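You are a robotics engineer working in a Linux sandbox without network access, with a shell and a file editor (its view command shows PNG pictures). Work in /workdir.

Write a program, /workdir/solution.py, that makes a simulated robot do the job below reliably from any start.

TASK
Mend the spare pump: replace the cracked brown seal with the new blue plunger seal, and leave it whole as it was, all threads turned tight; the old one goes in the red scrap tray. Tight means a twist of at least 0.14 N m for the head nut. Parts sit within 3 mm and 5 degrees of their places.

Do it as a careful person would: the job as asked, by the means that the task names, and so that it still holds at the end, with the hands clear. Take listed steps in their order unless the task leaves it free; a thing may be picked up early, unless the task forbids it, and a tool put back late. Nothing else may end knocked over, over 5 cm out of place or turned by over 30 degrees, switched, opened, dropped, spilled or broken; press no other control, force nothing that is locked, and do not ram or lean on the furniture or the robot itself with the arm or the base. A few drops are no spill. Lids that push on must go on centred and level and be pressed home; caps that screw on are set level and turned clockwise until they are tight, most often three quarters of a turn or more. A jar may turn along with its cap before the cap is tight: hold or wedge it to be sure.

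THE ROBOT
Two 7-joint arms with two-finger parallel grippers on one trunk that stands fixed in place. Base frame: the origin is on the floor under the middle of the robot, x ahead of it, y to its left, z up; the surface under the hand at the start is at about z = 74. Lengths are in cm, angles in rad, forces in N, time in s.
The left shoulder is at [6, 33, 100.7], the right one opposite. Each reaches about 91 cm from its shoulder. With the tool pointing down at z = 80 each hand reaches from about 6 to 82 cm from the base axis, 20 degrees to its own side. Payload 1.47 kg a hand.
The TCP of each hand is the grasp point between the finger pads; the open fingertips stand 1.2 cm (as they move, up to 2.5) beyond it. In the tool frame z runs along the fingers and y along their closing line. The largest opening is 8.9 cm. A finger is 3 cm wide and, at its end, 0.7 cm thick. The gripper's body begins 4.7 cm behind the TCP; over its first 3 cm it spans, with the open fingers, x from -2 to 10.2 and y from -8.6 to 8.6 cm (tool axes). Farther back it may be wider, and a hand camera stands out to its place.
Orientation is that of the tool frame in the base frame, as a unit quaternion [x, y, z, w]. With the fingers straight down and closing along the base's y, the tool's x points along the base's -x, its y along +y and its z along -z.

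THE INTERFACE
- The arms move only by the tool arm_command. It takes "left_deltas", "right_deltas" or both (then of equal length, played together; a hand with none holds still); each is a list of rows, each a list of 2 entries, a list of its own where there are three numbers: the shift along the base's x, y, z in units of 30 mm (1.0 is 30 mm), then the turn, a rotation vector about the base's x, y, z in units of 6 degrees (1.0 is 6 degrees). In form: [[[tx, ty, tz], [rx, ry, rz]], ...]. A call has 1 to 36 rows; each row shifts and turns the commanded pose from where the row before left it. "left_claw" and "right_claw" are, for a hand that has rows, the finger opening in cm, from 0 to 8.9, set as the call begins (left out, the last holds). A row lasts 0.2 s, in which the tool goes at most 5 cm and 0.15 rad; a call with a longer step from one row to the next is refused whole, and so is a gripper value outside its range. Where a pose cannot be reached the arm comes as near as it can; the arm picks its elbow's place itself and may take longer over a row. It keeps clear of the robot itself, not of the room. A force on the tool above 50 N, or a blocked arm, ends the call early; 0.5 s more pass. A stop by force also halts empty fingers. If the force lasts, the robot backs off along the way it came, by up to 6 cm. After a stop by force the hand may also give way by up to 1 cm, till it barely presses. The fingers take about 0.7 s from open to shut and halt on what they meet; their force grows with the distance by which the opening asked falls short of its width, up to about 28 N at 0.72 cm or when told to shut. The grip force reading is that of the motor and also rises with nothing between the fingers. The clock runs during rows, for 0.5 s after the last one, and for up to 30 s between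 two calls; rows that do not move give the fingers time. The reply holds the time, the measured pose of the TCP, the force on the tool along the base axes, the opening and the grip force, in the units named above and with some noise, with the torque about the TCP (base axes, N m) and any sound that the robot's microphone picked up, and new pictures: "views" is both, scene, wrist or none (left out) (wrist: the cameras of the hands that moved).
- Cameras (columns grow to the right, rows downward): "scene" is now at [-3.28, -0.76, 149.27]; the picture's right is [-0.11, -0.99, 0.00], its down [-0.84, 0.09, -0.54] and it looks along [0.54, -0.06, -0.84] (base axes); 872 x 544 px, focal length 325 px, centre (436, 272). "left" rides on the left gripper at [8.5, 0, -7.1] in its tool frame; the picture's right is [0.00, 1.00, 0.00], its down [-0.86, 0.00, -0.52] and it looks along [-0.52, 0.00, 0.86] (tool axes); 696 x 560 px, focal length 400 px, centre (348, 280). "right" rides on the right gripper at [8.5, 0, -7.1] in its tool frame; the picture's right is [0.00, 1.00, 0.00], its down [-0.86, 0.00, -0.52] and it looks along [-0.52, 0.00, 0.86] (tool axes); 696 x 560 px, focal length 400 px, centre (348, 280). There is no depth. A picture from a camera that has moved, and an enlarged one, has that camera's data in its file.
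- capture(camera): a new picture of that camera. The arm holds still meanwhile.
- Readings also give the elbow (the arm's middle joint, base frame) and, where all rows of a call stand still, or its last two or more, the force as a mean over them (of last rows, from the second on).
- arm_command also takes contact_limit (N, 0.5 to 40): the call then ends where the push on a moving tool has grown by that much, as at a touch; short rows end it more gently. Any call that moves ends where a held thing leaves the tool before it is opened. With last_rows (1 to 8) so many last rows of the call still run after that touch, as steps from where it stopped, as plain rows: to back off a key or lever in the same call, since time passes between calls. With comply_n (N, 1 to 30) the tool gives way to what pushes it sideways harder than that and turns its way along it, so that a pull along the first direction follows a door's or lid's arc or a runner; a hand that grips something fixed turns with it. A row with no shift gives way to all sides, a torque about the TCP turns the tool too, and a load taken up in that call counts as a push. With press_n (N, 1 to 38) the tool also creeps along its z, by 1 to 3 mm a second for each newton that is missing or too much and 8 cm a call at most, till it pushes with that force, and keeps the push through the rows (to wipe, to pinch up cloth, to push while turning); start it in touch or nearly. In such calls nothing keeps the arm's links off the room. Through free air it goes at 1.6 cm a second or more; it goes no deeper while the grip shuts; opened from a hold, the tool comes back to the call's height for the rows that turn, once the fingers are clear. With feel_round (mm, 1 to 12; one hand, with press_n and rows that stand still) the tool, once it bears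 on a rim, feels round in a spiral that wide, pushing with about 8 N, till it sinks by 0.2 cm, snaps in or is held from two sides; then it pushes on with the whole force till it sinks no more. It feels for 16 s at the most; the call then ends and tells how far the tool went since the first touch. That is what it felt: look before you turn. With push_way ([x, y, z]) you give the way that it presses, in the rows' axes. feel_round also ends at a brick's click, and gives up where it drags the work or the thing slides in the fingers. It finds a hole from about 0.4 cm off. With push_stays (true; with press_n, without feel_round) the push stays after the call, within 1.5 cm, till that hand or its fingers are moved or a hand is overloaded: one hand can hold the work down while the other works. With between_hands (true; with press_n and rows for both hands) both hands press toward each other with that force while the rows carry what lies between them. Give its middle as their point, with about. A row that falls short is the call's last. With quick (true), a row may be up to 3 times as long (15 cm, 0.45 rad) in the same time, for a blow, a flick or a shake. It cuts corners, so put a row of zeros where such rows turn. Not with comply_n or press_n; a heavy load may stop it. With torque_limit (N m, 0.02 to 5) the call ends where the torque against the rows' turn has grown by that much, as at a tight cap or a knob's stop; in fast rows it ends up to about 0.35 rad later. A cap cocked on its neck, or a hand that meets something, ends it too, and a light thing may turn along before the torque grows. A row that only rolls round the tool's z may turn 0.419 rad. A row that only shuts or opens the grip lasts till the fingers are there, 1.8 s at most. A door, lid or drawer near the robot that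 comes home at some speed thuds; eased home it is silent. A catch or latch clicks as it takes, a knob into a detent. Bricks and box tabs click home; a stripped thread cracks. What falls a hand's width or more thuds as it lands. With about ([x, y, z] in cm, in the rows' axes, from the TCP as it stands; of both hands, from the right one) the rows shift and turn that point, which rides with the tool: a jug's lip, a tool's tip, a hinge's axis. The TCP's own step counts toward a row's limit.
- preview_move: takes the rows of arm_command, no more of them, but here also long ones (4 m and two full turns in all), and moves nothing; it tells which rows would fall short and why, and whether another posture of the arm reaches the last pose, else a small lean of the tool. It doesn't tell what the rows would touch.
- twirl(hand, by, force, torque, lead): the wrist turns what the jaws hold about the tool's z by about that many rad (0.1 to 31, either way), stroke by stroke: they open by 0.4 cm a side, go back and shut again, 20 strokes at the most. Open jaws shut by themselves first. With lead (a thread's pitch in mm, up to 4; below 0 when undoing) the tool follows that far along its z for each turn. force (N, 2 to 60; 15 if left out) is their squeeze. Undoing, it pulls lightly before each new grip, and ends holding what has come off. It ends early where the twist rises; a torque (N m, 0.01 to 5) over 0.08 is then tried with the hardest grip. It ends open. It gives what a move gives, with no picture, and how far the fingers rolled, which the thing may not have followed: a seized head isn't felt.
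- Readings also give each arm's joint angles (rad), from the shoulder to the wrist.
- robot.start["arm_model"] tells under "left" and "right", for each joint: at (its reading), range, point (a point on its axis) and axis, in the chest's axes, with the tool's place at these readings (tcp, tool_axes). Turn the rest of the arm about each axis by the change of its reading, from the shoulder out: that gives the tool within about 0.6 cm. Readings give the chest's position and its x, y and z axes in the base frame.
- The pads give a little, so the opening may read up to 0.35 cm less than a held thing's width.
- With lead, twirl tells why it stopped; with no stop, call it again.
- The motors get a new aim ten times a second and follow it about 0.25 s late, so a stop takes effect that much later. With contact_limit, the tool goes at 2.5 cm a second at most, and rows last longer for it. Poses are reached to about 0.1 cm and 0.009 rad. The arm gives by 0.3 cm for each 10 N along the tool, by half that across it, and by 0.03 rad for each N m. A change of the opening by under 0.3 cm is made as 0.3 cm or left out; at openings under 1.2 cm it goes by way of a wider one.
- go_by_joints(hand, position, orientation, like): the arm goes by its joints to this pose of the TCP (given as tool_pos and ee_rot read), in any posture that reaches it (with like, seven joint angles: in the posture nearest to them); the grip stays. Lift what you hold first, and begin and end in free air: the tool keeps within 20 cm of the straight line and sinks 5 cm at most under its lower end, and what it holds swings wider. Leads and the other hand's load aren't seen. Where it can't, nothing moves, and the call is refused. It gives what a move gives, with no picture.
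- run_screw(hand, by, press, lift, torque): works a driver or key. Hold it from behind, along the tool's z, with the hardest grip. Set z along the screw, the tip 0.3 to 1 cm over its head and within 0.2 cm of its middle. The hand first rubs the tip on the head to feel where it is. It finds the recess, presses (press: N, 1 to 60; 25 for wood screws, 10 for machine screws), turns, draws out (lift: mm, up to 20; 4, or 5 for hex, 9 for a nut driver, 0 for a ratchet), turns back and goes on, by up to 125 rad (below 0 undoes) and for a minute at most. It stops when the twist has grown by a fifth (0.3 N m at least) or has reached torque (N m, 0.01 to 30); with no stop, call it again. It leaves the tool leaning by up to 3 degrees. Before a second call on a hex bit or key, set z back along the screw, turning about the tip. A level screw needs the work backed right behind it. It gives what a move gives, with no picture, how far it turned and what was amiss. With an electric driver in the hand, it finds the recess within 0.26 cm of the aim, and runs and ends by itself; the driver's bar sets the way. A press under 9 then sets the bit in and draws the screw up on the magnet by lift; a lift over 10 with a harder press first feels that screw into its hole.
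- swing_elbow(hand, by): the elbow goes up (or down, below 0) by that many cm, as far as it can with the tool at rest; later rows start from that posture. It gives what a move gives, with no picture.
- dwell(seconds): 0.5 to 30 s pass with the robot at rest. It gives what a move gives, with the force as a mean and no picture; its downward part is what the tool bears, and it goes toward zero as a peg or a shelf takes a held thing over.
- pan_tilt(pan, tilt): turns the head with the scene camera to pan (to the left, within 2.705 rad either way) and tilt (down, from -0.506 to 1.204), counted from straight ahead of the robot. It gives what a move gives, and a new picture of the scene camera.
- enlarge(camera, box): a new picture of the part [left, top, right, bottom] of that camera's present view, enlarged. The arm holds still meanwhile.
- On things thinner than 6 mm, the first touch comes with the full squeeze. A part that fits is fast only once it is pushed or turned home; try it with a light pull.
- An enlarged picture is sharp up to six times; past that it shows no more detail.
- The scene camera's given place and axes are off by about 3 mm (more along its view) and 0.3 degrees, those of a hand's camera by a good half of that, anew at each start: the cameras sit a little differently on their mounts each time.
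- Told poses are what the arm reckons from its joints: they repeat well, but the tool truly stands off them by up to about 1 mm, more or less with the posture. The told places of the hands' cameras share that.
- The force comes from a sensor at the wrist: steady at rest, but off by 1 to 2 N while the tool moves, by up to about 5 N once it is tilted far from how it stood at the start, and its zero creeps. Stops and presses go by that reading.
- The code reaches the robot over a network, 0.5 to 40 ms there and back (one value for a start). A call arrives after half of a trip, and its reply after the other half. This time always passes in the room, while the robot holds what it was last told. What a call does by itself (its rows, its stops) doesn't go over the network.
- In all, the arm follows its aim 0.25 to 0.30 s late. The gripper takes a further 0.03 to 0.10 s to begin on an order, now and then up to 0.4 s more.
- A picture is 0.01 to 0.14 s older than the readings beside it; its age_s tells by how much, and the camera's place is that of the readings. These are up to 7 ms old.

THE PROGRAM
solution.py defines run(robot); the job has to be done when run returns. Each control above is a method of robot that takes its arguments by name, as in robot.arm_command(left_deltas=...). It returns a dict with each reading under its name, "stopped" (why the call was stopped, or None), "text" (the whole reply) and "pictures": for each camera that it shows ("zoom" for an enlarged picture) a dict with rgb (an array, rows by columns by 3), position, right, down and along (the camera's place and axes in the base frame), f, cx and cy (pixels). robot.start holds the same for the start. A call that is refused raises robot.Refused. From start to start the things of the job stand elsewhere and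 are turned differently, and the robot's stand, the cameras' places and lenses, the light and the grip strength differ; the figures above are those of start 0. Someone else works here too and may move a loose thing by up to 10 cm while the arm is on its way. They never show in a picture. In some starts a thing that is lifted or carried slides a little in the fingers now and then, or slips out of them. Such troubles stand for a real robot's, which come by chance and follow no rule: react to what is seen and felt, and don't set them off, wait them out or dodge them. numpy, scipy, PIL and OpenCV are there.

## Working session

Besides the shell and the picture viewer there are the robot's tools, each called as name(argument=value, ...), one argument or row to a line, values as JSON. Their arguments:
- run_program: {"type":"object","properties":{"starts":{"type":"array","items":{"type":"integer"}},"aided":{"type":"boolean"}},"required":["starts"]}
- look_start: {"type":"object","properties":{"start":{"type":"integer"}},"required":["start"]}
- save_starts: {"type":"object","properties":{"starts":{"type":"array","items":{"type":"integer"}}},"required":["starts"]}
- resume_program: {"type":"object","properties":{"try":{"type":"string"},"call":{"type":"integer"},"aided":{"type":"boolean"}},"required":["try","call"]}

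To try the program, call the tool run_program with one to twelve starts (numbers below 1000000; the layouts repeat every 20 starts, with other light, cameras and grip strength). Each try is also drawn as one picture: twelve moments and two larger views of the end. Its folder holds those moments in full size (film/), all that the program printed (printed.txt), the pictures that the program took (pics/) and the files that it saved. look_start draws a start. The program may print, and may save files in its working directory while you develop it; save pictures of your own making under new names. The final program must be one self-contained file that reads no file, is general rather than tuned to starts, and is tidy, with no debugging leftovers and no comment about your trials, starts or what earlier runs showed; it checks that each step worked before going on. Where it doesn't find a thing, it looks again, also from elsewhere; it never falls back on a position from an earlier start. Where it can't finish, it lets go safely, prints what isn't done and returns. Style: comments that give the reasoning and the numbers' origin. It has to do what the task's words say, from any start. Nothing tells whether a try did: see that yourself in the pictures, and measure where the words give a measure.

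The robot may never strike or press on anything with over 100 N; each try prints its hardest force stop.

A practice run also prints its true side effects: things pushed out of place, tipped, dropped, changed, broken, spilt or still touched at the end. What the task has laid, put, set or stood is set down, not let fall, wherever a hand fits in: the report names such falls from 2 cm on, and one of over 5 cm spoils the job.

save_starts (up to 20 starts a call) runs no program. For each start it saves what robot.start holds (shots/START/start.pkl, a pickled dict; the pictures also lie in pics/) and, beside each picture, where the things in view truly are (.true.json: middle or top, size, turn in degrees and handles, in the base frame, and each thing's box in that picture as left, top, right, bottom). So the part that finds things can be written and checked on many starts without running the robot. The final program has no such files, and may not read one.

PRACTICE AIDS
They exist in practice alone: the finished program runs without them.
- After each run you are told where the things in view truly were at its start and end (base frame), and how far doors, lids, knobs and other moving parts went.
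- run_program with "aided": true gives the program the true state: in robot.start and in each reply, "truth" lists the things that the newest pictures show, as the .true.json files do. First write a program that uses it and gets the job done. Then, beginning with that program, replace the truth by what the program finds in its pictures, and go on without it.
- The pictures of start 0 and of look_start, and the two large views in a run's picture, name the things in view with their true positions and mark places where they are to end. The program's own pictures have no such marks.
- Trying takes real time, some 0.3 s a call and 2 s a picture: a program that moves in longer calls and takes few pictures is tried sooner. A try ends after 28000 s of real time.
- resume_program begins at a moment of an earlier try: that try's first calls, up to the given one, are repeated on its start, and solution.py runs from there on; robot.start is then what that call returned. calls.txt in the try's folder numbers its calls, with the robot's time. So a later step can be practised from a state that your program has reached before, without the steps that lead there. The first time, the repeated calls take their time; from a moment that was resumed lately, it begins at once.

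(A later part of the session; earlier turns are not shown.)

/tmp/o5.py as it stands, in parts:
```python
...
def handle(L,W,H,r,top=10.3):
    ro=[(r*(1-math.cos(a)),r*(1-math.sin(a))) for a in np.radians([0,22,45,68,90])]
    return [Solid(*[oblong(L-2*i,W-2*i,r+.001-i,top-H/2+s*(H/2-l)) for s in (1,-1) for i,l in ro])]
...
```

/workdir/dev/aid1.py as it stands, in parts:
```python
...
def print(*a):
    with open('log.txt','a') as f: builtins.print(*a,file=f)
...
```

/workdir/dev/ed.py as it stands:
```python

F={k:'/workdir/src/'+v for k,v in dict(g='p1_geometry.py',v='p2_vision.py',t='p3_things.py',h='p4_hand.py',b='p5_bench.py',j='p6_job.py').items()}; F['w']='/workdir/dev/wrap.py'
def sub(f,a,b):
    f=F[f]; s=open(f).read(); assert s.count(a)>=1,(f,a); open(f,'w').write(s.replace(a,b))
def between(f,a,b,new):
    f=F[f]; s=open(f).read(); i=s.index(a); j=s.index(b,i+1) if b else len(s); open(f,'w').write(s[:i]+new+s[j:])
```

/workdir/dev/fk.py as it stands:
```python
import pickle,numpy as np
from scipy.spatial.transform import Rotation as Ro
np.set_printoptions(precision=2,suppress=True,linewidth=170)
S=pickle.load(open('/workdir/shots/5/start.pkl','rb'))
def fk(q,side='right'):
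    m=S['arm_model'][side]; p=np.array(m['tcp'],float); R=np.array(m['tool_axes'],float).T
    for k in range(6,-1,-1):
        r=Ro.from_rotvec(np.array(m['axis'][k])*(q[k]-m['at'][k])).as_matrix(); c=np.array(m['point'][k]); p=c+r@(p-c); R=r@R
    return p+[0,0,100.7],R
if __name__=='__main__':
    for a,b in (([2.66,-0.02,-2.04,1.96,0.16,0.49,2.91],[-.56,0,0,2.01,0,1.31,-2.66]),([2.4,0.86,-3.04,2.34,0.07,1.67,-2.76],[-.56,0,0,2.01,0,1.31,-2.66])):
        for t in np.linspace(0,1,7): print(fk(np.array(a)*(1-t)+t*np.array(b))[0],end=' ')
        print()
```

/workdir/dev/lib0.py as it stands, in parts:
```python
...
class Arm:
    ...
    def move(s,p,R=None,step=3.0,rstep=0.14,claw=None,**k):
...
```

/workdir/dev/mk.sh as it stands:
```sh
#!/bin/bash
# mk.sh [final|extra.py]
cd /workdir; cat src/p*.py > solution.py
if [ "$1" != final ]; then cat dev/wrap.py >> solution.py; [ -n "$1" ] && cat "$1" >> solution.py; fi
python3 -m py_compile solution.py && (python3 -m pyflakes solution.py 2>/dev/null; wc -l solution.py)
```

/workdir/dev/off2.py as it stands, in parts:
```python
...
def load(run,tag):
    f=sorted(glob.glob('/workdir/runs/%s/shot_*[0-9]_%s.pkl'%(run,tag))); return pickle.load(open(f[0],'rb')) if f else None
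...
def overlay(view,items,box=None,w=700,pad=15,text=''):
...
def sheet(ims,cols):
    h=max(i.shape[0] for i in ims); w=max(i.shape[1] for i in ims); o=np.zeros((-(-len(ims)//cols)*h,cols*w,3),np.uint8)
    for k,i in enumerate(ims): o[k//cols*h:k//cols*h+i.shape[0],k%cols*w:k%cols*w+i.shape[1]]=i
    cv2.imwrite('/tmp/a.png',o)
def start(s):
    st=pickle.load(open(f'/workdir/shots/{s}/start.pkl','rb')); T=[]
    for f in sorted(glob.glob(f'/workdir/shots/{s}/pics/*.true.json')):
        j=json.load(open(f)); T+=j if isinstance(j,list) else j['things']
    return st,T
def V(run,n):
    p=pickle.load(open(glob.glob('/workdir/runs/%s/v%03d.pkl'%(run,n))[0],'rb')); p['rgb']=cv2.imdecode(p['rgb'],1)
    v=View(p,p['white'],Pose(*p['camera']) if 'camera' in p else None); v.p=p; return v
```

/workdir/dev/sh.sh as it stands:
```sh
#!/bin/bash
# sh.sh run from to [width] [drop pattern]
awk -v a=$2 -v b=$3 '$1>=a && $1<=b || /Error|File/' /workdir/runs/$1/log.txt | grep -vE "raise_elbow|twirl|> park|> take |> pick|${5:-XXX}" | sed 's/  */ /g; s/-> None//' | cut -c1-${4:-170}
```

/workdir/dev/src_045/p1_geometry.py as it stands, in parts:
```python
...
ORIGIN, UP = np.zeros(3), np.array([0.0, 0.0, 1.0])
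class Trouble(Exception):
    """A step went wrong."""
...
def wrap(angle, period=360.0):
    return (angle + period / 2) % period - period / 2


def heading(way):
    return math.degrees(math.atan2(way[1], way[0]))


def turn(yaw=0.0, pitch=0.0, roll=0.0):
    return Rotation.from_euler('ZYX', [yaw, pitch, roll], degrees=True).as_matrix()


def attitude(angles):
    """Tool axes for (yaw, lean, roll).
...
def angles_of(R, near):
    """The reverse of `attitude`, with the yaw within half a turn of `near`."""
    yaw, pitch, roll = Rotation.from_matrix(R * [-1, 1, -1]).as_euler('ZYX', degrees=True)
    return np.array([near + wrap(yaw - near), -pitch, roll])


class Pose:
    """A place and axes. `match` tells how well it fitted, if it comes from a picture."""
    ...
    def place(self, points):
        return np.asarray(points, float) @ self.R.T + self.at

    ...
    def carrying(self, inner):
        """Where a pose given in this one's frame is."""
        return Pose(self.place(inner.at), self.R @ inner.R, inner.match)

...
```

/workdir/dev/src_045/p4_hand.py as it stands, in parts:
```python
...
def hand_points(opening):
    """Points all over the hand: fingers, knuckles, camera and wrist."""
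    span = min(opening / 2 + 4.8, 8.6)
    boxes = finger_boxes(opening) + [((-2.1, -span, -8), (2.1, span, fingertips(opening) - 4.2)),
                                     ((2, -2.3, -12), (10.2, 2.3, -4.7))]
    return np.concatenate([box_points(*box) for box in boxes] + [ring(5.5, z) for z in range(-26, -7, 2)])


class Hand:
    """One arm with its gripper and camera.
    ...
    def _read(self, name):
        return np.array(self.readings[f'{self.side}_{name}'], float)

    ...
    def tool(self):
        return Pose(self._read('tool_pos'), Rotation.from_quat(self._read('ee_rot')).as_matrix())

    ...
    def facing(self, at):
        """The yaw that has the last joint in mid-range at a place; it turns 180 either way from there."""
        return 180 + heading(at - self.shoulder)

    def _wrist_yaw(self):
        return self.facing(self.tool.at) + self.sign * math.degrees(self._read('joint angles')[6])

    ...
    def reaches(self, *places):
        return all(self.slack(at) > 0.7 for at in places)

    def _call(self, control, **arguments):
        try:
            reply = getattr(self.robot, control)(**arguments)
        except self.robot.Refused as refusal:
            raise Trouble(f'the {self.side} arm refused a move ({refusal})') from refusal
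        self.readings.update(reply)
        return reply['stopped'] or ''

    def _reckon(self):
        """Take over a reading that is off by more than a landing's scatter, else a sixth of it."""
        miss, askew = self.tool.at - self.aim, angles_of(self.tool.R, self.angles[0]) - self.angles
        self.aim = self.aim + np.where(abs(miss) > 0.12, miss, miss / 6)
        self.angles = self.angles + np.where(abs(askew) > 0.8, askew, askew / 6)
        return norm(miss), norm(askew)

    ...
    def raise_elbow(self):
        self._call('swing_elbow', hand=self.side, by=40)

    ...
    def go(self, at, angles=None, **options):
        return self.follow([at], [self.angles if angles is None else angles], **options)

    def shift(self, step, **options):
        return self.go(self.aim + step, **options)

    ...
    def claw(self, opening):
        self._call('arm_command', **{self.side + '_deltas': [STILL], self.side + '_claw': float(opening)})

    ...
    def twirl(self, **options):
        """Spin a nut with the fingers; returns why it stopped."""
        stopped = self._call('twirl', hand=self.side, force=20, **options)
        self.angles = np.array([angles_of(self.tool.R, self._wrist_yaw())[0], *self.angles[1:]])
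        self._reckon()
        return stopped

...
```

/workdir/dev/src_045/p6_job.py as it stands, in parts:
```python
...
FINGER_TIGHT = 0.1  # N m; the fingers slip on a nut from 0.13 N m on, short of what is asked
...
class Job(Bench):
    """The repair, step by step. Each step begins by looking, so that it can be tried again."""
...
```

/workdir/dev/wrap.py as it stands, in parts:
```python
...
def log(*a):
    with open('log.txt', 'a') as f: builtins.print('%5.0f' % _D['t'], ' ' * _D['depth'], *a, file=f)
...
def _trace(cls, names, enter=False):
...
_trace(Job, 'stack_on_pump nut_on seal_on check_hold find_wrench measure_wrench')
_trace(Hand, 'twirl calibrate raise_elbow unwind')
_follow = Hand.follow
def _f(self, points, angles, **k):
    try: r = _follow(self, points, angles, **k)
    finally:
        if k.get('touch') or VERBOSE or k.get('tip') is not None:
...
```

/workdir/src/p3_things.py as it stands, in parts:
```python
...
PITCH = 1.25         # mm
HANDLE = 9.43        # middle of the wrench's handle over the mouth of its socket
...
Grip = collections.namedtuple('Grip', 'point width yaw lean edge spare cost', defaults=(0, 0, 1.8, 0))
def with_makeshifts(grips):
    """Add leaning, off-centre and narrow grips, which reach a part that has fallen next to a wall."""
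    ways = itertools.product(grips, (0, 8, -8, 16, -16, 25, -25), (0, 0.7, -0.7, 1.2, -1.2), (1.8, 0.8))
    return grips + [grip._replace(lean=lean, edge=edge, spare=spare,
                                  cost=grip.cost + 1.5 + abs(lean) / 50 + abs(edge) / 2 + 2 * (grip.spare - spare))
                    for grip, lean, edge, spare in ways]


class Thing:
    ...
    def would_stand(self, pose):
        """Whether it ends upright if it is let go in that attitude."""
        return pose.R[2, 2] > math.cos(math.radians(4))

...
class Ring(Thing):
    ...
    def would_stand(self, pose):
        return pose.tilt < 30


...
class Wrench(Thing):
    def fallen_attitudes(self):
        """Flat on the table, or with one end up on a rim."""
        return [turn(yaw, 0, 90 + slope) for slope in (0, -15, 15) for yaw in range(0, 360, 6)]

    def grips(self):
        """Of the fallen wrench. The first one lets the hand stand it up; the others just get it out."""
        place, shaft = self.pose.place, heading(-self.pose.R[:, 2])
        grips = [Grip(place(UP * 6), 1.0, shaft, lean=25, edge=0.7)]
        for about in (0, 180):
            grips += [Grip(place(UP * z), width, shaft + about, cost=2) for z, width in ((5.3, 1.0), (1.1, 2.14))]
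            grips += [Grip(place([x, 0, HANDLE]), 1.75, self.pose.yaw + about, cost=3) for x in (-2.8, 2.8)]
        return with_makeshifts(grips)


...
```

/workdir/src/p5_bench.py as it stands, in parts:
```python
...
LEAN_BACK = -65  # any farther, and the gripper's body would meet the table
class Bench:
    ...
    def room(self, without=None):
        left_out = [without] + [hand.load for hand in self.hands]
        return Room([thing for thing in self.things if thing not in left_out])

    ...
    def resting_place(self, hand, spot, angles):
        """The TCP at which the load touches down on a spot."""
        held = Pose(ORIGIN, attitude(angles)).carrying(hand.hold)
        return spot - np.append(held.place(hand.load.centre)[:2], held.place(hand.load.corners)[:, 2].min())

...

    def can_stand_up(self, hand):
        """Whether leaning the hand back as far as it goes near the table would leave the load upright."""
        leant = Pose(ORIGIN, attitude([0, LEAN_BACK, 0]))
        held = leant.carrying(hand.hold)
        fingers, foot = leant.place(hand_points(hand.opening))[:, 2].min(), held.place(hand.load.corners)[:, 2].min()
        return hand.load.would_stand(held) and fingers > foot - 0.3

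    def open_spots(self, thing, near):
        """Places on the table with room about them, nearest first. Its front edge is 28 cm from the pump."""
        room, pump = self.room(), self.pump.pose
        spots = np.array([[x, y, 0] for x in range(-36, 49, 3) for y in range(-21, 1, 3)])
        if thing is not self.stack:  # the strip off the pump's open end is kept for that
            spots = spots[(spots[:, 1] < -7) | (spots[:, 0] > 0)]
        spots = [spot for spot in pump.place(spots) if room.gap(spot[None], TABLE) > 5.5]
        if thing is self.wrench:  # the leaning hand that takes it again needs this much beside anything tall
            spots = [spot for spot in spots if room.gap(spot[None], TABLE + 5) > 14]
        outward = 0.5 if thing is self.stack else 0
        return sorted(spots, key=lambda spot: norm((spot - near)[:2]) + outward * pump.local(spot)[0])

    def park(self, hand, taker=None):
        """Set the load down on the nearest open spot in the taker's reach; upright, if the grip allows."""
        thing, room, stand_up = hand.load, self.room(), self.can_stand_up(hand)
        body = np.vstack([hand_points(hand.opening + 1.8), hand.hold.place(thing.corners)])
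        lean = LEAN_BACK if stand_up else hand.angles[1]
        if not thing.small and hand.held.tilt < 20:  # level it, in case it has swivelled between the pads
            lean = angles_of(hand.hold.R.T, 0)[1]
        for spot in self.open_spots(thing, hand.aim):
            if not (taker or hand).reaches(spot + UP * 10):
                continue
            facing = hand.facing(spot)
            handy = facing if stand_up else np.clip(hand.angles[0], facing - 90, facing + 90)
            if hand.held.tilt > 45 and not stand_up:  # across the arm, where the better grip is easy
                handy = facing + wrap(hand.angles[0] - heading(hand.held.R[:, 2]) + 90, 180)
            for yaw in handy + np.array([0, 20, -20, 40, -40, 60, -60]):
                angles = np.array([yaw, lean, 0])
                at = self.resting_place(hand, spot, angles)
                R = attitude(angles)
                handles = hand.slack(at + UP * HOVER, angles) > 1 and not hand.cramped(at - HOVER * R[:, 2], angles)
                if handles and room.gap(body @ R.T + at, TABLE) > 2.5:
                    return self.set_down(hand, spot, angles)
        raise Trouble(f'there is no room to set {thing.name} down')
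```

resume_program(
  try="046_start402",
  call=442,
)

```text
start 402: the program ran to its end; ended at 1192 s after 10 calls; force stops 0; side effects: pump wrench is still touched; picture: runs/049_start402/film.png
truly, at the start (base frame, cm): blue plunger seal middle [42.0, -14.3, 74.5], turned -37.0 degrees; seal case middle [56.5, 10.0, 83.4], turned -90.0 degrees; brass pump head middle [56.5, 10.0, 86.2], turned -90.0 degrees; head nut middle [56.5, 15.6, 87.8], turned -90.0 degrees; head nut middle [56.5, 4.4, 87.8], turned -90.0 degrees; red scrap tray top [41.8, 7.3, 74.4], turned 47.0 degrees; tee socket wrench middle [57.0, -23.0, 79.5], turned -90.0 degrees; red scrap tray middle [41.8, 7.3, 75.3], turned 47.0 degrees
truly, at the end (base frame, cm): seal case middle [56.5, 10.1, 83.4], turned -91.0 degrees; brass pump head middle [56.5, 10.1, 86.2], turned -91.0 degrees; head nut middle [56.5, 15.6, 87.8], turned -106.0 degrees; head nut middle [56.5, 4.4, 87.8], turned 42.0 degrees; cracked brown seal middle [42.0, 7.5, 74.9], turned -90.0 degrees; red scrap tray top [41.8, 7.3, 74.4], turned 47.0 degrees; tee socket wrench middle [23.7, -42.8, 105.5], turned 120.0 degrees
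up [2.66, -0.02, -2.04, 1.96, 0.16, 0.49, 2.91] [11.0, -30.0, 130.0] [56.0, 3.0, 110.0]
self ok [2.08, 0.01, -1.47, 1.97, 0.25, 0.48, 2.84] [10.0, -30.0, 130.0] [56.0, 3.0, 110.0]
self ok [1.72, 0.01, -1.1, 1.96, 0.23, 0.49, 2.85] [10.0, -30.0, 130.0] [56.0, 3.0, 110.0]
self ok [1.71, 0.01, -1.1, 1.97, 0.24, 0.48, 2.85] [10.0, -30.0, 130.0] [56.0, 3.0, 109.0]
direct the right arm refused a move (it found no way there; nothing moved)
glided [1.83, -1.72, -0.3, 2.13, -0.66, 2.65, -0.82] [15.0, -61.0, 101.0] [25.0, -45.0, 110.0]
after glide ok [-0.3, -0.86, -0.15, 2.33, -0.11, 1.67, -2.5] [-12.0, -28.0, 124.0] [25.0, -45.0, 110.0]
```

```bash
cd /workdir && grep -l -E "Stuck|refused" runs/0{39,40,41,43,46}_start*/log.txt; python3 - <<'EOF'
exec(open('dev/ed.py').read())
between('h','    def unwind(self):','    def raise_elbow','''    def _tool_for(self, joints):
        """Where the arm model has the tool at these joint angles."""
        model = self.robot.start['arm_model'][self.side]
        pose = Pose(self.readings['chest position'], np.transpose(self.readings['chest axes']))
        for change, point, axis in zip(joints - model['at'], np.array(model['point']), np.array(model['axis'])):
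            pose = pose.carrying(Pose(point, Rotation.from_rotvec(axis * change).as_matrix())).carrying(Pose(-point))
        return pose.carrying(Pose(model['tcp'], np.transpose(model['tool_axes'])))

    def _go_by_joints(self, pose, joints):
        self._call('go_by_joints', hand=self.side, position=pose.at.tolist(), like=joints.tolist(),
                   orientation=Rotation.from_matrix(pose.R).as_quat().tolist())
        self.aim, self.angles = pose.at, angles_of(pose.R, self._wrist_yaw())
        self._reckon()

    def unwind(self):
        """Go home in the arm's plainest posture: elbow up, every joint far from its ends."""
        at, angles = self.home
        # On that way the tool may swing wide and sink 5 cm, so it starts from well over the leaflet.
        rows = [[[0, 0, 1], [0, 0, 0]]] * round((at[2] - self.tool.at[2]) / 3)
        if rows:
            self._call('arm_command', **{self.side + '_deltas': rows})
            self._reckon()
        inward = (180 - self.facing(at)) * self.sign
        plain = np.radians([inward, 0, 0, 115, 0, 75, self.sign * (angles[0] - self.facing(at))])
        try:
            self._go_by_joints(Pose(at, attitude(angles)), plain)
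        except Trouble:
            # Too wound up for one move. With the upper arm upright and the forearm level, the
            # joints that roll can be turned back little by little, and the hand stays high.
            now = self._read('joint angles')
            wound, unwound = (np.array([q[0], 0, q[2], math.pi / 2, 0, math.pi / 2, q[6]]) for q in (now, plain))
            for joints in [*np.linspace(now, wound, 4)[1:], *np.linspace(wound, unwound, 5)[1:]]:
                self._go_by_joints(self._tool_for(joints), joints)
            self._go_by_joints(Pose(at, attitude(angles)), plain)

''')
between('j','''        for _ in range(5):
            if hand.twirl(by=31, lead=PITCH''','        hand.claw(3)\n        hand.shift(UP * 3.5','''        # A rub can pass for the seat, so each stop is tried once more, and a little harder.
        for _ in range(5):
            if (hand.twirl(by=31, lead=PITCH, torque=FINGER_TIGHT)
                    and hand.twirl(by=7, lead=PITCH, torque=1.5 * FINGER_TIGHT)):
                break
''')
EOF
cat > /tmp/x3.py <<'EOF'

def run(robot):
    def J(r): return np.round(r['right_joint angles'], 2).tolist(), np.round(r['right_tool_pos']).tolist()
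    h = Hand(robot, 'right')
    g = Hand._go_by_joints
    def gg(self, pose, q):
        try: g(self, pose, q)
        except Trouble as t: print('refused', q.round(2)); raise
        print(q.round(2), *J(self.readings), self.angles.round())
    Hand._go_by_joints = gg
    if GLIDE:
        h.shift(UP * 13); h.go(*h.home); print('glided', *J(h.readings))
    h.unwind()
GLIDE = 0
EOF
dev/mk.sh /tmp/x3.py
```

```text
runs/046_start402/log.txt
1893 solution.py
```

resume_program(
  try="046_start402",
  call=442,
)

```text
start 402: the program crashed; ended at 1189 s after 10 calls; force stops 0; side effects: pump wrench is still touched; picture: runs/050_start402/film.png
truly, at the start (base frame, cm): blue plunger seal middle [42.0, -14.3, 74.5], turned -37.0 degrees; seal case middle [56.5, 10.0, 83.4], turned -90.0 degrees; brass pump head middle [56.5, 10.0, 86.2], turned -90.0 degrees; head nut middle [56.5, 15.6, 87.8], turned -90.0 degrees; head nut middle [56.5, 4.4, 87.8], turned -90.0 degrees; red scrap tray top [41.8, 7.3, 74.4], turned 47.0 degrees; tee socket wrench middle [57.0, -23.0, 79.5], turned -90.0 degrees; red scrap tray middle [41.8, 7.3, 75.3], turned 47.0 degrees
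truly, at the end (base frame, cm): seal case middle [56.5, 10.1, 83.4], turned -91.0 degrees; brass pump head middle [56.5, 10.1, 86.2], turned -91.0 degrees; head nut middle [56.5, 15.6, 87.8], turned -106.0 degrees; head nut middle [56.5, 4.4, 87.8], turned 42.0 degrees; cracked brown seal middle [42.0, 7.5, 74.9], turned -90.0 degrees; red scrap tray top [41.8, 7.3, 74.4], turned 47.0 degrees; tee socket wrench middle [44.5, -56.0, 108.6], turned 120.0 degrees
^^^^^^^^^^^^^^^^^^^^^
  File "solution.py", line 1886, in gg
    try: g(self, pose, q)
         ~^^^^^^^^^^^^^^^
  File "solution.py", line 765, in _go_by_joints
    self._call('go_by_joints', hand=self.side, position=pose.at.tolist(), like=joints.tolist(),
    ~~~~~~~~~~^^^^^^^^^^^^^^^^^^^^^^^^^^^^^^^^^^^^^^^^^^^^^^^^^^^^^^^^^^^^^^^^^^^^^^^^^^^^^^^^^
               orientation=Rotation.from_matrix(pose.R).as_quat().tolist())
               ^^^^^^^^^^^^^^^^^^^^^^^^^^^^^^^^^^^^^^^^^^^^^^^^^^^^^^^^^^^^
  File "solution.py", line 745, in _call
    raise Trouble(f'the {self.side} arm refused a move ({refusal})') from refusal
<run_path>.Trouble: the right arm refused a move (it found no way there; nothing moved)

During handling of the above exception, another exception occurred:

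Traceback (most recent call last):
  File "solution.py", line 743, in _call
    reply = getattr(self.robot, control)(**arguments)
Refused: it found no way there; nothing moved

The above exception was the direct cause of the following exception:

Traceback (most recent call last):
  File "solution.py", line 1892, in run
    h.unwind()
    ~~~~~~~~^^
  File "solution.py", line 1797, in g
    try: r = f(self, *a, **k)
             ~^^^^^^^^^^^^^^^
  File "solution.py", line 789, in unwind
    self._go_by_joints(Pose(at, attitude(angles)), plain)
    ~~~~~~~~~~~~~~~~~~^^^^^^^^^^^^^^^^^^^^^^^^^^^^^^^^^^^
  File "solution.py", line 1886, in gg
    try: g(self, pose, q)
         ~^^^^^^^^^^^^^^^
  File "solution.py", line 765, in _go_by_joints
    self._call('go_by_joints', hand=self.side, position=pose.at.tolist(), like=joints.tolist(),
    ~~~~~~~~~~^^^^^^^^^^^^^^^^^^^^^^^^^^^^^^^^^^^^^^^^^^^^^^^^^^^^^^^^^^^^^^^^^^^^^^^^^^^^^^^^^
  File "solution.py", line 745, in _call
    raise Trouble(f'the {self.side} arm refused a move ({refusal})') from refusal
<run_path>.Trouble: the right arm refused a move (it found no way there; nothing moved)
```

```bash
cd /workdir && head -14 runs/050_start402/printed.txt | cut -c1-170
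```

```text
refused [-0.56  0.    0.    2.01  0.    1.31 -2.66]
[ 2.66 -0.01 -2.04  1.83  0.11  0.85  2.91] [2.64, -0.02, -2.02, 1.83, 0.1, 0.85, 2.92] [53.0, 2.0, 110.0] [46. 27.  1.]
[ 2.66 -0.01 -2.04  1.7   0.05  1.21  2.91] [2.61, -0.01, -1.99, 1.7, 0.05, 1.21, 2.91] [49.0, -1.0, 111.0] [48. 13.  0.]
[ 2.66  0.   -2.04  1.57  0.    1.57  2.91] [2.58, -0.0, -1.95, 1.57, -0.0, 1.57, 2.91] [44.0, -6.0, 113.0] [49. -0. -0.]
[ 1.85  0.   -1.53  1.57  0.    1.57  1.52] [2.32, -0.0, -1.99, 1.57, -0.0, 1.57, 1.52] [51.0, -18.0, 113.0] [112.  -0.   0.]
[ 1.05  0.   -1.02  1.57  0.    1.57  0.13] [2.06, -0.01, -2.03, 1.56, -0.01, 1.58, 0.14] [53.0, -32.0, 113.0] [174.   0.   0.]
[ 0.24  0.   -0.51  1.57  0.    1.57 -1.27] [1.81, -0.01, -2.07, 1.56, -0.01, 1.58, -1.26] [51.0, -45.0, 113.0] [237.   0.  -0.]
[-0.56  0.    0.    1.57  0.    1.57 -2.66] [1.56, -0.01, -2.11, 1.56, -0.0, 1.58, -2.66] [46.0, -58.0, 113.0] [300.  -0.   0.]
refused [-0.56  0.    0.    2.01  0.    1.31 -2.66]
Traceback (most recent call last):
  File "solution.py", line 743, in _call
    reply = getattr(self.robot, control)(**arguments)
```

```bash
cd /workdir && cat > /tmp/x3.py <<'EOF'

def run(robot):
    def J(r): return np.round(r['right_joint angles'], 2).tolist(), np.round(r['right_tool_pos']).tolist()
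    h = Hand(robot, 'right'); at, angles = h.home
    h.shift(UP * 13); h.go(*h.home); print('glided', *J(h.readings))
    inward = (180 - h.facing(at)) * h.sign
    plain = np.radians([inward, 0, 0, 115, 0, 75, h.sign * (angles[0] - h.facing(at))])
    for start in ([25, -45, 110], [25, -45, 125], [35, -55, 125], [42, -55, 115]):
        try: h.go(np.array(start, float))
        except Trouble as t: print(t)
        print('from', *J(h.readings))
        for end in ([25, -45, 110], [42, -55, 110], [42, -55, 100], [25, -45, 100]):
            try: h._go_by_joints(Pose(end, attitude(angles)), plain); print(' ok', end, *J(h.readings))
            except Trouble: continue
            if abs(h._read('joint angles')[2]) < 1.2: return
            h.go(np.array(start, float))
EOF
dev/mk.sh /tmp/x3.py
```

```text
1895 solution.py
```

resume_program(
  try="046_start402",
  call=442,
)

```text
start 402: the program ran to its end; ended at 1192 s after 29 calls; force stops 0; side effects: pump wrench is still touched; picture: runs/051_start402/film.png
truly, at the start (base frame, cm): blue plunger seal middle [42.0, -14.3, 74.5], turned -37.0 degrees; seal case middle [56.5, 10.0, 83.4], turned -90.0 degrees; brass pump head middle [56.5, 10.0, 86.2], turned -90.0 degrees; head nut middle [56.5, 15.6, 87.8], turned -90.0 degrees; head nut middle [56.5, 4.4, 87.8], turned -90.0 degrees; red scrap tray top [41.8, 7.3, 74.4], turned 47.0 degrees; tee socket wrench middle [57.0, -23.0, 79.5], turned -90.0 degrees; red scrap tray middle [41.8, 7.3, 75.3], turned 47.0 degrees
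truly, at the end (base frame, cm): seal case middle [56.5, 10.1, 83.4], turned -91.0 degrees; brass pump head middle [56.5, 10.1, 86.2], turned -91.0 degrees; head nut middle [56.5, 15.6, 87.8], turned -106.0 degrees; head nut middle [56.5, 4.4, 87.8], turned 42.0 degrees; cracked brown seal middle [42.0, 7.5, 74.9], turned -90.0 degrees; red scrap tray top [41.8, 7.3, 74.4], turned 47.0 degrees; tee socket wrench middle [40.7, -52.7, 110.6], turned 120.0 degrees
glided [2.38, 0.86, -3.03, 2.34, 0.08, 1.67, -2.77] [25.0, -45.0, 110.0]
from [2.38, 0.85, -3.03, 2.33, 0.08, 1.67, -2.77] [25.0, -45.0, 110.0]
from [2.37, 0.61, -3.05, 1.72, 0.06, 2.04, -2.75] [25.0, -45.0, 125.0]
from [2.05, 0.2, -2.79, 1.4, 0.08, 1.94, -2.81] [35.0, -55.0, 125.0]
from [2.02, 0.17, -2.64, 1.67, 0.08, 1.63, -2.71] [42.0, -55.0, 115.0]
```

```bash
cd /workdir && python3 - <<'EOF'
exec(open('dev/fk.py').read().split('if __name__')[0])
H=np.array([-0.3,-0.86,-0.15,2.33,-0.11,1.67,-2.5])
for tag,a in (('ok',[1.83,-1.72,-0.3,2.13,-0.66,2.65,-0.82]),('ref',[1.71,0.01,-1.1,1.97,0.24,0.48,2.85]),('ref',[1.56,-0.01,-2.11,1.56,0,1.58,-2.66]),('ref',[2.02,0.17,-2.64,1.67,0.08,1.63,-2.71]),('ref',[2.05,0.2,-2.79,1.4,0.08,1.94,-2.81]),('ref',[2.37,0.61,-3.05,1.72,0.06,2.04,-2.75])):
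    a=np.array(a); P=np.array([fk(a*(1-t)+t*H)[0] for t in np.linspace(0,1,21)]); L=np.linspace(P[0],P[-1],21)
    print(tag,'minz %.0f'%P[:,2].min(),'dev %.0f'%np.linalg.norm(P-L,axis=1).max(),P[10])
m=S['arm_model']['right']; print(np.round(m['point'],1).tolist(), np.round(m['axis'],2).tolist(), np.round(m['at'],2))
EOF
```

```text
ok minz 110 dev 11 [ 17.27 -40.05 115.04]
ref minz 107 dev 12 [ 49.58 -28.25 108.16]
ref minz 104 dev 8 [ 36.95 -52.18 105.33]
ref minz 99 dev 14 [ 35.75 -50.23  99.62]
ref minz 103 dev 16 [ 33.82 -53.14 103.25]
ref minz 98 dev 20 [ 29.82 -48.54  98.41]
[[6.0, -33.0, 0.0], [6.0, -33.0, 0.0], [-0.3, -45.1, 25.9], [3.6, -42.3, 28.2], [30.5, -20.3, 33.0], [30.5, -20.3, 33.0], [36.1, -15.2, 23.4]] [[0.0, 0.0, 1.0], [-0.89, 0.46, 0.0], [-0.22, -0.41, 0.89], [-0.64, 0.74, 0.19], [0.74, 0.66, -0.08], [-0.67, 0.75, 0.0], [-0.0, 0.0, -1.0]] [ 1.09 -0.48 -0.42  2.1  -0.19  1.49 -2.41]
```

```bash
cd /workdir && cat > /tmp/x3.py <<'EOF'

def run(robot):
    def J(r): return np.round(r['right_joint angles'], 2).tolist(), np.round(r['right_tool_pos']).tolist(), np.round(r['right_elbow']).tolist()
    h = Hand(robot, 'right'); at, angles = h.home
    h.shift(UP * 13)
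    inward = (180 - h.facing(at)) * h.sign
    plain = np.radians([inward, 0, 0, 115, 0, 75, h.sign * (angles[0] - h.facing(at))])
    ahead = np.array([62., -33, 108]); h.go(ahead, np.array([180., 0, 0])); print('ahead', *J(h.readings))
    for k in range(3):
        for like in ([0, .5, 0, 1.2, 0, 1.4, 0], [1.2, -.9, -1.2, 1.4, 0, 1.4, 0], [-1.2, .9, 1.2, 1.4, 0, 1.4, 0]):
            try: h._go_by_joints(Pose(ahead, attitude([180, 0, 0])), np.array(like, float)); print(' ok', like, *J(h.readings))
            except Trouble: continue
        try: h._go_by_joints(Pose(at, attitude(angles)), plain); print(' home', *J(h.readings)); return
        except Trouble: pass
        h._call('swing_elbow', hand='right', by=-10); print('swung', *J(h.readings))
EOF
dev/mk.sh /tmp/x3.py
```

```text
1894 solution.py
```

resume_program(
  try="046_start402",
  call=442,
)

```text
start 402: the program ran to its end; ended at 1185 s after 8 calls; force stops 0; side effects: pump wrench is still touched; picture: runs/052_start402/film.png
truly, at the start (base frame, cm): blue plunger seal middle [42.0, -14.3, 74.5], turned -37.0 degrees; seal case middle [56.5, 10.0, 83.4], turned -90.0 degrees; brass pump head middle [56.5, 10.0, 86.2], turned -90.0 degrees; head nut middle [56.5, 15.6, 87.8], turned -90.0 degrees; head nut middle [56.5, 4.4, 87.8], turned -90.0 degrees; red scrap tray top [41.8, 7.3, 74.4], turned 47.0 degrees; tee socket wrench middle [57.0, -23.0, 79.5], turned -90.0 degrees; red scrap tray middle [41.8, 7.3, 75.3], turned 47.0 degrees
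truly, at the end (base frame, cm): seal case middle [56.5, 10.1, 83.4], turned -91.0 degrees; brass pump head middle [56.5, 10.1, 86.2], turned -91.0 degrees; head nut middle [56.5, 15.6, 87.8], turned -106.0 degrees; head nut middle [56.5, 4.4, 87.8], turned 42.0 degrees; cracked brown seal middle [42.0, 7.5, 74.9], turned -90.0 degrees; red scrap tray top [41.8, 7.3, 74.4], turned 47.0 degrees; tee socket wrench middle [23.7, -42.7, 105.5], turned 119.0 degrees
ahead [2.33, -0.52, -1.98, 1.32, -0.48, 1.58, 0.3] [62.0, -33.0, 108.0] [21.0, -42.0, 125.0]
 ok [1.2, -0.9, -1.2, 1.4, 0, 1.4, 0] [2.26, -0.85, -1.53, 1.27, -0.87, 1.8, 0.49] [62.0, -33.0, 108.0] [24.0, -46.0, 120.0]
 home [-0.3, -0.87, -0.14, 2.33, -0.11, 1.67, -2.49] [25.0, -45.0, 110.0] [-12.0, -28.0, 124.0]
```

```bash
cd /workdir && python3 - <<'EOF'
exec(open('dev/ed.py').read())
between('h','    def _tool_for(self','    def raise_elbow','''    def unwind(self):
        """Go home in the arm's plainest posture: elbow up, every joint far from its ends."""
        at, angles = self.home
        # On that way the tool may swing wide and sink 5 cm, so it starts from well over the leaflet.
        rows = [[[0, 0, 1], [0, 0, 0]]] * round((at[2] - self.tool.at[2]) / 3)
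        if rows:
            self._call('arm_command', **{self.side + '_deltas': rows})
            self._reckon()
        inward = (180 - self.facing(at)) * self.sign
        like = np.radians([inward, 0, 0, 115, 0, 75, self.sign * (angles[0] - self.facing(at))])
        for _ in range(4):
            with contextlib.suppress(Trouble):
                self._call('go_by_joints', hand=self.side, position=at.tolist(), like=like.tolist(),
                           orientation=Rotation.from_matrix(attitude(angles)).as_quat().tolist())
                self.aim, self.angles = at, angles
                self._reckon()
                return
            # A wound-up shoulder turns back only with the arm stretched out and the elbow to the side.
            self.go(self.shoulder + [52, 0, 12], np.array([180.0, 0, 0]))
            self._call('swing_elbow', hand=self.side, by=-8)
        raise Trouble(f'the {self.side} arm finds no way home')

''')
EOF
cat > /tmp/x3.py <<'EOF'

def run(robot):
    def J(r): return np.round(r['right_joint angles'], 2).tolist(), np.round(r['right_tool_pos']).tolist()
    h = Hand(robot, 'right'); c = Hand._call
    def cc(self, control, **k):
        try: r = c(self, control, **k)
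        except Trouble: print('refused', control); raise
        print(control, *J(self.readings)); return r
    if GLIDE:
        h.shift(UP * 13); h.go(*h.home); print('glided', *J(h.readings))
    Hand._call = cc
    try: h.unwind()
    except Trouble as t: print(t)
GLIDE = 1
EOF
dev/mk.sh /tmp/x3.py
```

```text
1880 solution.py
```

resume_program(
  try="046_start402",
  call=442,
)

```text
start 402: the program ran to its end; ended at 1197 s after 19 calls; force stops 0; side effects: pump wrench is still touched; picture: runs/053_start402/film.png
truly, at the start (base frame, cm): blue plunger seal middle [42.0, -14.3, 74.5], turned -37.0 degrees; seal case middle [56.5, 10.0, 83.4], turned -90.0 degrees; brass pump head middle [56.5, 10.0, 86.2], turned -90.0 degrees; head nut middle [56.5, 15.6, 87.8], turned -90.0 degrees; head nut middle [56.5, 4.4, 87.8], turned -90.0 degrees; red scrap tray top [41.8, 7.3, 74.4], turned 47.0 degrees; tee socket wrench middle [57.0, -23.0, 79.5], turned -90.0 degrees; red scrap tray middle [41.8, 7.3, 75.3], turned 47.0 degrees
truly, at the end (base frame, cm): seal case middle [56.5, 10.1, 83.4], turned -91.0 degrees; brass pump head middle [56.5, 10.1, 86.2], turned -91.0 degrees; head nut middle [56.5, 15.6, 87.8], turned -106.0 degrees; head nut middle [56.5, 4.4, 87.8], turned 42.0 degrees; cracked brown seal middle [42.0, 7.5, 74.9], turned -90.0 degrees; red scrap tray top [41.8, 7.3, 74.4], turned 47.0 degrees; tee socket wrench middle [60.7, -33.0, 108.0], turned 0.0 degrees
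glided [2.38, 0.85, -3.04, 2.33, 0.08, 1.68, -2.77] [25.0, -45.0, 110.0]
refused go_by_joints
arm_command [0.99, 0.44, -1.35, 1.35, 0.43, 1.67, -0.28] [58.0, -33.0, 113.0]
swing_elbow [0.93, 0.95, -1.91, 1.29, 1.02, 2.0, -0.6] [58.0, -33.0, 113.0]
refused go_by_joints
arm_command [0.93, 0.95, -1.91, 1.29, 1.01, 2.0, -0.59] [58.0, -33.0, 113.0]
swing_elbow [0.64, 1.33, -2.41, 1.25, 1.58, 2.43, -0.71] [58.0, -33.0, 113.0]
refused go_by_joints
arm_command [0.64, 1.33, -2.41, 1.25, 1.58, 2.43, -0.71] [58.0, -33.0, 113.0]
swing_elbow [0.14, 1.57, -3.03, 1.35, 2.7, 2.89, -0.29] [58.0, -33.0, 113.0]
refused go_by_joints
arm_command [0.14, 1.57, -3.03, 1.35, 2.7, 2.89, -0.29] [58.0, -33.0, 113.0]
swing_elbow [0.14, 1.57, -3.03, 1.35, 2.7, 2.89, -0.29] [58.0, -33.0, 113.0]
the right arm finds no way home
```

```bash
cd /workdir && python3 - <<'EOF'
exec(open('dev/ed.py').read())
sub('h','''            # A wound-up shoulder turns back only with the arm stretched out and the elbow to the side.
            self.go(self.shoulder + [52, 0, 12], np.array([180.0, 0, 0]))
''','''            # A wound-up shoulder has no such way. Stretching the arm out either turns it back, or
            # else opens a way once the elbow is out to the side.
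            self.go(self.shoulder + [52, 0, 12], np.array([180.0, 0, 0]))
            if abs(self._read('joint angles')[0]) < math.pi / 2:
                return self.raise_elbow()
''')
sub('h','''"""Go home in the arm's plainest posture: elbow up, every joint far from its ends."""''','''"""Get into a plain posture, at home if possible: elbow up, every joint far from its ends."""''')
sub('h',"arm finds no way home","arm does not unwind")
sub('w',"_trace(Hand, 'twirl calibrate raise_elbow unwind')","""_trace(Hand, 'twirl calibrate raise_elbow unwind')
_uw = Hand.unwind
def _u(self):
    log('Q before', self._read('joint angles')); _uw(self); log('Q after', self._read('joint angles'))
Hand.unwind = _u""")
EOF
echo "RESUME=('046_start402',11)" > /tmp/x3.py; dev/mk.sh /tmp/x3.py
```

```text
1874 solution.py
```

resume_program(
  try="046_start402",
  call=280,
)

```text
start 402: the program ran to its end; ended at 2483 s after 790 calls; force stops 0; side effects: none; picture: runs/054_start402/film.png
truly, at the start (base frame, cm): blue plunger seal middle [42.0, -14.3, 74.5], turned -37.0 degrees; seal case middle [56.5, 10.0, 83.4], turned -90.0 degrees; brass pump head middle [56.5, 10.0, 86.2], turned -90.0 degrees; head nut middle [56.5, 15.6, 87.8], turned -90.0 degrees; head nut middle [56.5, 4.4, 87.8], turned -90.0 degrees; red scrap tray top [41.8, 7.3, 74.4], turned 47.0 degrees; tee socket wrench middle [57.0, -23.0, 79.5], turned -90.0 degrees; red scrap tray middle [41.8, 7.3, 75.3], turned 47.0 degrees
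truly, at the end (base frame, cm): seal case middle [56.5, 10.1, 83.4], turned -91.0 degrees; brass pump head middle [56.5, 10.1, 86.2], turned -91.0 degrees; head nut middle [56.5, 15.6, 87.8], turned -106.0 degrees; head nut middle [56.5, 4.4, 87.8], turned 46.0 degrees; cracked brown seal middle [42.0, 7.5, 74.9], turned -90.0 degrees; red scrap tray top [41.8, 7.3, 74.4], turned 47.0 degrees; tee socket wrench middle [36.1, -36.3, 76.6], turned 79.0 degrees
Stopped, as the tee wrench is nowhere to be seen. Not done: tightening the first nut, tightening the second nut, putting the wrench back.
```

```bash
cd /workdir && grep -E '!!|Q |> dock|regroup|set_down|PREVIEW|SOUND|STOP|measure_wrench' runs/054_start402/log.txt | sed 's/  */ /g' | cut -c1-130 | head -48; ls runs/054_start402/v*.pkl | wc -l
```

```text
 989 > dock R nut 50.16 60 0 1.60
 996 measure_wrench R v3 -> None hold P[ 5.9 -0.02 8.35] y179.5 t39.5 m0.76 open 1.59
 1017 > dock R nut 25.92 60 0 1.60
 1021 measure_wrench R v4 -> None hold P[ 5.91 -0. 8.35] y179.9 t39.7 m0.85 open 1.59
 1053 > dock R nut 25.94 60 0 1.60
 1056 measure_wrench R v5 -> None hold P[ 5.92 -0.03 8.37] y-179.6 t39.7 m0.80 open 1.59
 1090 !! tighten Trouble('the nut does not get tight')
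 1090 > regroup the nut does not get tight
 1090 > set_down R [35.56 -5.04 74. ] [133.41 39.72 0. ]
 1128 > dock R nut 22.98 60 0 1.60
 1132 measure_wrench R v8 -> None hold P[ 6.04 -0.02 8.42] y-180.0 t39.4 m0.82 open 1.59
 1154 !! tighten Stuck('the right hand fell short')
 1154 > regroup the right hand fell short
 1154 Q before [-0.47 -0.85 -0.05 2.33 -0.04 1.66 -2.6 ]
 1155 Q after [-0.29 -0.86 -0.15 2.33 -0.11 1.67 -2.49]
 1155 Q before [ 3.08 -0.21 -2.44 2.15 -0.08 0.15 3.04]
 1167 Q after [-0.3 -0.86 -0.14 2.33 -0.11 1.67 -2.5 ]
 1167 > set_down R [ 35.59 -38.04 74. ] [260.33 0. 0. ]
 1416 !! pick Trouble('the tee wrench could not be taken')
 1416 > regroup the tee wrench could not be taken
 1656 !! pick Trouble('the tee wrench could not be taken')
 1656 > regroup the tee wrench could not be taken
 1942 !! pick Trouble('the tee wrench could not be taken')
 1942 > regroup the tee wrench could not be taken
 2203 !! pick Trouble('the tee wrench could not be taken')
 2203 > regroup the tee wrench could not be taken
 2471 !! hunt Trouble('the tee wrench is nowhere to be seen')
 2471 > regroup the tee wrench is nowhere to be seen
174
```

```bash
cd /workdir && python3 - <<'EOF'
exec(open('dev/off2.py').read())
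sheet([overlay(V('054_start402',n),[],box=0,w=400,text=str(n)) for n in (9,10,11,12)],4)
EOF
dev/sh.sh 054_start402 1167 1260 140 | head -14
```

```text
 1167 unwind  
 1167 Q after [-0.3 -0.86 -0.14 2.33 -0.11 1.67 -2.5 ]
 1167 > set_down R [ 35.59 -38.04 74. ] [260.33 0. 0. ]
 1176 . R to [ 35.14 -40.78 82.5 ] is [ 35.16 -40.76 83.1 ] [260.3 0. 0.1] F [-0.3 0.1 0.3] tw 0.00 TOUCH
 1179 > tighten 1
 1179 > take_wrench R
 1184 find_wrench R -> False P[ 56.9 -22.98 74. ] y90.1 t0.0 m0.98 P[ 36.18 -34.8 74.68] y-99.5 t39.4 m0.82
 1184 > recover_wrench R
 1184 > hunt wrench
 1190 see v10 wrench 60 -> False P[ 36.18 -34.8 74.68] y-99.5 t39.4 m0.82
 1198 see v12 wrench 60 -> False P[ 36.18 -34.8 74.68] y-99.5 t39.4 m0.82
 1198 see v11 wrench 60 -> False P[ 36.18 -34.8 74.68] y-99.5 t39.4 m0.82
 1208 see v13 wrench 60 -> True P[ 32.91 -31.83 74.74] y13.2 t72.6 m0.45
 1208 best_grip wrench (R L) -> (R ([ 34.26 -37.4 76.53] 1.00 103.62 25 0.70 1.80 0) [ 34.31 -37.62 78.68] [103.62 25. 0. ]) 
```

View /tmp/a.png

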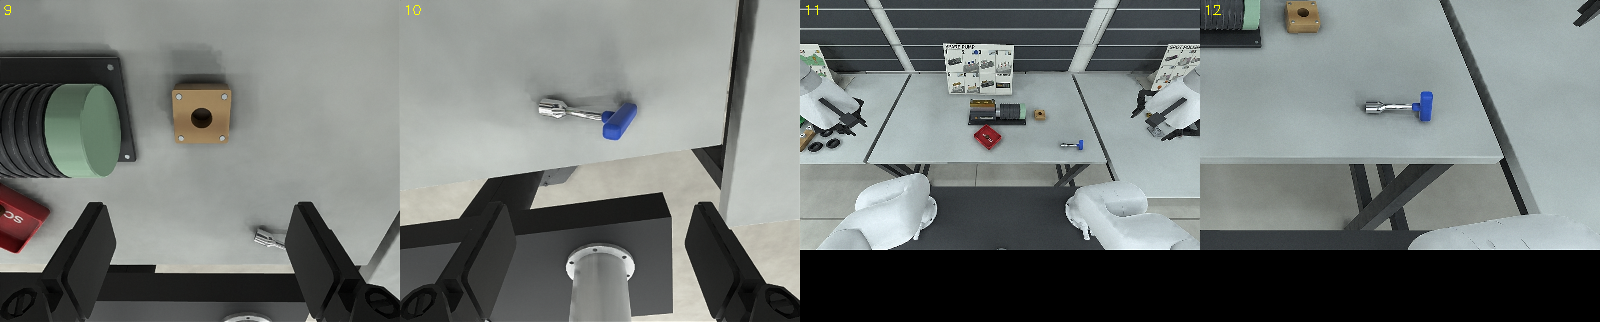

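```bash
cd /workdir && python3 - <<'EOF'
exec(open('dev/ed.py').read())
sub('t','''        """Flat on the table, or with one end up on a rim."""
        return [turn(yaw, 0, 90 + slope) for slope in (0, -15, 15) for yaw in range(0, 360, 6)]
''','''        """Flat on the table, with one end up on a rim, or propped on its socket and an end of its handle."""
        return [turn(yaw, *tilt) for tilt in ((0, 90), (0, 75), (0, 105), (72.5, 0)) for yaw in range(0, 360, 6)]
''')
sub('t','''        grips = [Grip(place(UP * 6), 1.0, shaft, lean=25, edge=0.7)]
''','''        if abs(self.pose.R[2, 0]) > 0.7:  # propped
            return with_makeshifts([Grip(place(UP * HANDLE), 1.6, shaft + about, lean)
                                    for about, lean in ((0, 25), (180, -25))])
        grips = [Grip(place(UP * 6), 1.0, shaft, lean=25, edge=0.7)]
''')
between('b','    def can_stand_up','    def open_spots','''    def standing_lean(self, hand):
        """The lean that stands the load up, or levels it if it has swivelled; None if the grip allows none."""
        lean = LEAN_BACK if hand.load.small else max(LEAN_BACK, angles_of(hand.hold.R.T, 0)[1])
        leant = Pose(ORIGIN, attitude([0, lean, 0]))
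        held = leant.carrying(hand.hold)
        fingers, foot = leant.place(hand_points(hand.opening))[:, 2].min(), held.place(hand.load.corners)[:, 2].min()
        return lean if hand.load.would_stand(held) and fingers > foot - 0.3 else None

''')
between('b','        thing, room, stand_up = hand.load','                at = self.resting_place(hand, spot, angles)\n                R =','''        thing, room, lean = hand.load, self.room(), self.standing_lean(hand)
        body = np.vstack([hand_points(hand.opening + 1.8), hand.hold.place(thing.corners)])
        for spot in self.open_spots(thing, hand.aim):
            if not (taker or hand).reaches(spot + UP * 10):
                continue
            facing = hand.facing(spot)
            if hand.held.tilt < 45:
                handy = np.clip(hand.angles[0], facing - 90, facing + 90)
            elif lean is None:  # it stays lying: across the arm, where the better grip is easy
                handy = facing + wrap(hand.angles[0] - heading(hand.held.R[:, 2]) + 90, 180)
            else:
                handy = facing
            for yaw in handy + np.array([0, 20, -20, 40, -40, 60, -60]):
                angles = np.array([yaw, hand.angles[1] if lean is None else lean, 0])
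''')
EOF
awk '$2>1174 && $2<1182' runs/054_start402/calls.txt
cat > dev/midres.py <<'EOF'

# resume in the middle of a step: things from the checkpoint, hands from the readings
_j2 = Job.__init__
def _j3(self, robot):
    _j2(self, robot)
    for h in self.hands: h.aim, h.angles = h.tool.at, angles_of(h.tool.R, h._wrist_yaw())
    after(self)
Job.__init__ = _j3
EOF
cat dev/midres.py > /tmp/x3.py; cat >> /tmp/x3.py <<'EOF'
RESUME=('054_start402',11,12)
def after(j):
    j.wrench.pose = Pose([36.2,-36,74]); j.nuts[1].pose = Pose(j.nuts[1].pose.at, turn(42))
EOF
dev/mk.sh /tmp/x3.py
```

```text
436 1175.8 s arm_command
437 1177.0 s arm_command
438 1177.0 s preview_move
439 1178.6 s arm_command
440 1180.0 s arm_command
441 1180.1 s preview_move
1888 solution.py
```

resume_program(
  try="054_start402",
  call=439,
)

```text
start 402: the program ran to its end; ended at 1449 s after 199 calls; force stops 0; side effects: none; picture: runs/055_start402/film.png
truly, at the start (base frame, cm): blue plunger seal middle [42.0, -14.3, 74.5], turned -37.0 degrees; seal case middle [56.5, 10.0, 83.4], turned -90.0 degrees; brass pump head middle [56.5, 10.0, 86.2], turned -90.0 degrees; head nut middle [56.5, 15.6, 87.8], turned -90.0 degrees; head nut middle [56.5, 4.4, 87.8], turned -90.0 degrees; red scrap tray top [41.8, 7.3, 74.4], turned 47.0 degrees; tee socket wrench middle [57.0, -23.0, 79.5], turned -90.0 degrees; red scrap tray middle [41.8, 7.3, 75.3], turned 47.0 degrees
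truly, at the end (base frame, cm): seal case middle [56.5, 10.1, 83.4], turned -91.0 degrees; brass pump head middle [56.5, 10.1, 86.2], turned -91.0 degrees; head nut middle [56.5, 15.6, 87.8], turned -106.0 degrees; head nut middle [56.5, 4.4, 87.8], turned -108.0 degrees; cracked brown seal middle [42.0, 7.5, 74.9], turned -90.0 degrees; red scrap tray top [41.8, 7.3, 74.4], turned 47.0 degrees
The pump is mended.
```

```bash
cd /workdir && grep -E '!!|Q |> dock|regroup|set_down|PREVIEW|SOUND|STOP|see |best_grip|shut_on' runs/055_start402/log.txt | sed 's/  */ /g' | cut -c1-140 | head -30;  grep -E " tw " runs/055_start402/log.txt | tail -22 | awk '{for(i=1;i<=NF;i++) if($i=="tw") printf "%s ", $(i+1)}'
```

```text
 1189 see v3 wrench 60 -> False P[ 36.2 -36. 74. ] y0.0 t0.0 m0.00
 1198 see v5 wrench 60 -> True P[ 37.04 -32.62 75.1 ] y-98.9 t70.4 m0.84
 1198 best_grip wrench (R L) -> (R ([ 35.5 -41.37 78.27] 1.60 260.03 0 0 1.80 1.50) [ 35.5 -41.37 80.04] [260.03 0. 0. ]) 
 1208 see v6 wrench -> True P[ 36.7 -31.81 74.73] y-96.4 t74.0 m0.82
 1208 best_grip wrench (R L) -> (R ([ 35.19 -40.74 77.33] 1.60 260.41 0 0 1.80 1.50) [ 35.19 -40.74 79.1 ] [260.41 0. 0. ]) 
 1220 shut_on R wrench [ 35.19 -40.74 77.33] 1.60 -> None hold P[9.08 0. 4.47] y180.0 t73.8 m0.82 open 1.59
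 1221 > set_down R [ 35.59 -38.04 74. ] [170.33 73.76 0. ]
 1240 see v7 wrench 60 -> True P[ 35.71 -38.01 74. ] y170.2 t0.0 m0.57
 1252 shut_on R wrench [ 35.71 -38.01 83.43] 1.60 -> None hold P[ 6.07 -0. 8.19] y180.0 t40.0 m0.57 open 1.59
 1254 > dock R nut 42.00 60 0 1.60
 1280 > dock R nut 25.77 60 0 1.60
 1318 > dock R nut 22.46 60 0 1.60
 1354 !! tighten Trouble('the nut does not get tight')
 1354 > regroup the nut does not get tight
 1354 > set_down R [35.56 -5.04 74. ] [133.41 39.55 0. ]
 1377 see v12 wrench 60 -> True P[35.61 -5.17 74. ] y133.2 t0.0 m0.64
 1390 shut_on R wrench [35.61 -5.17 83.43] 1.60 -> None hold P[ 6.16 -0. 8.27] y-180.0 t40.0 m0.64 open 1.59
 1392 > dock R nut 23.07 60 0 1.60
 1433 > set_down R [35.56 -5.04 74. ] [133.41 39.55 0. ]
0.01 0.08 0.12 -0.03 0.00 0.08 0.10 0.07 0.10 0.12 0.09 0.12 0.13 0.12 0.14 0.24 0.26 0.32 0.42 0.09 0.08 0.10 
```

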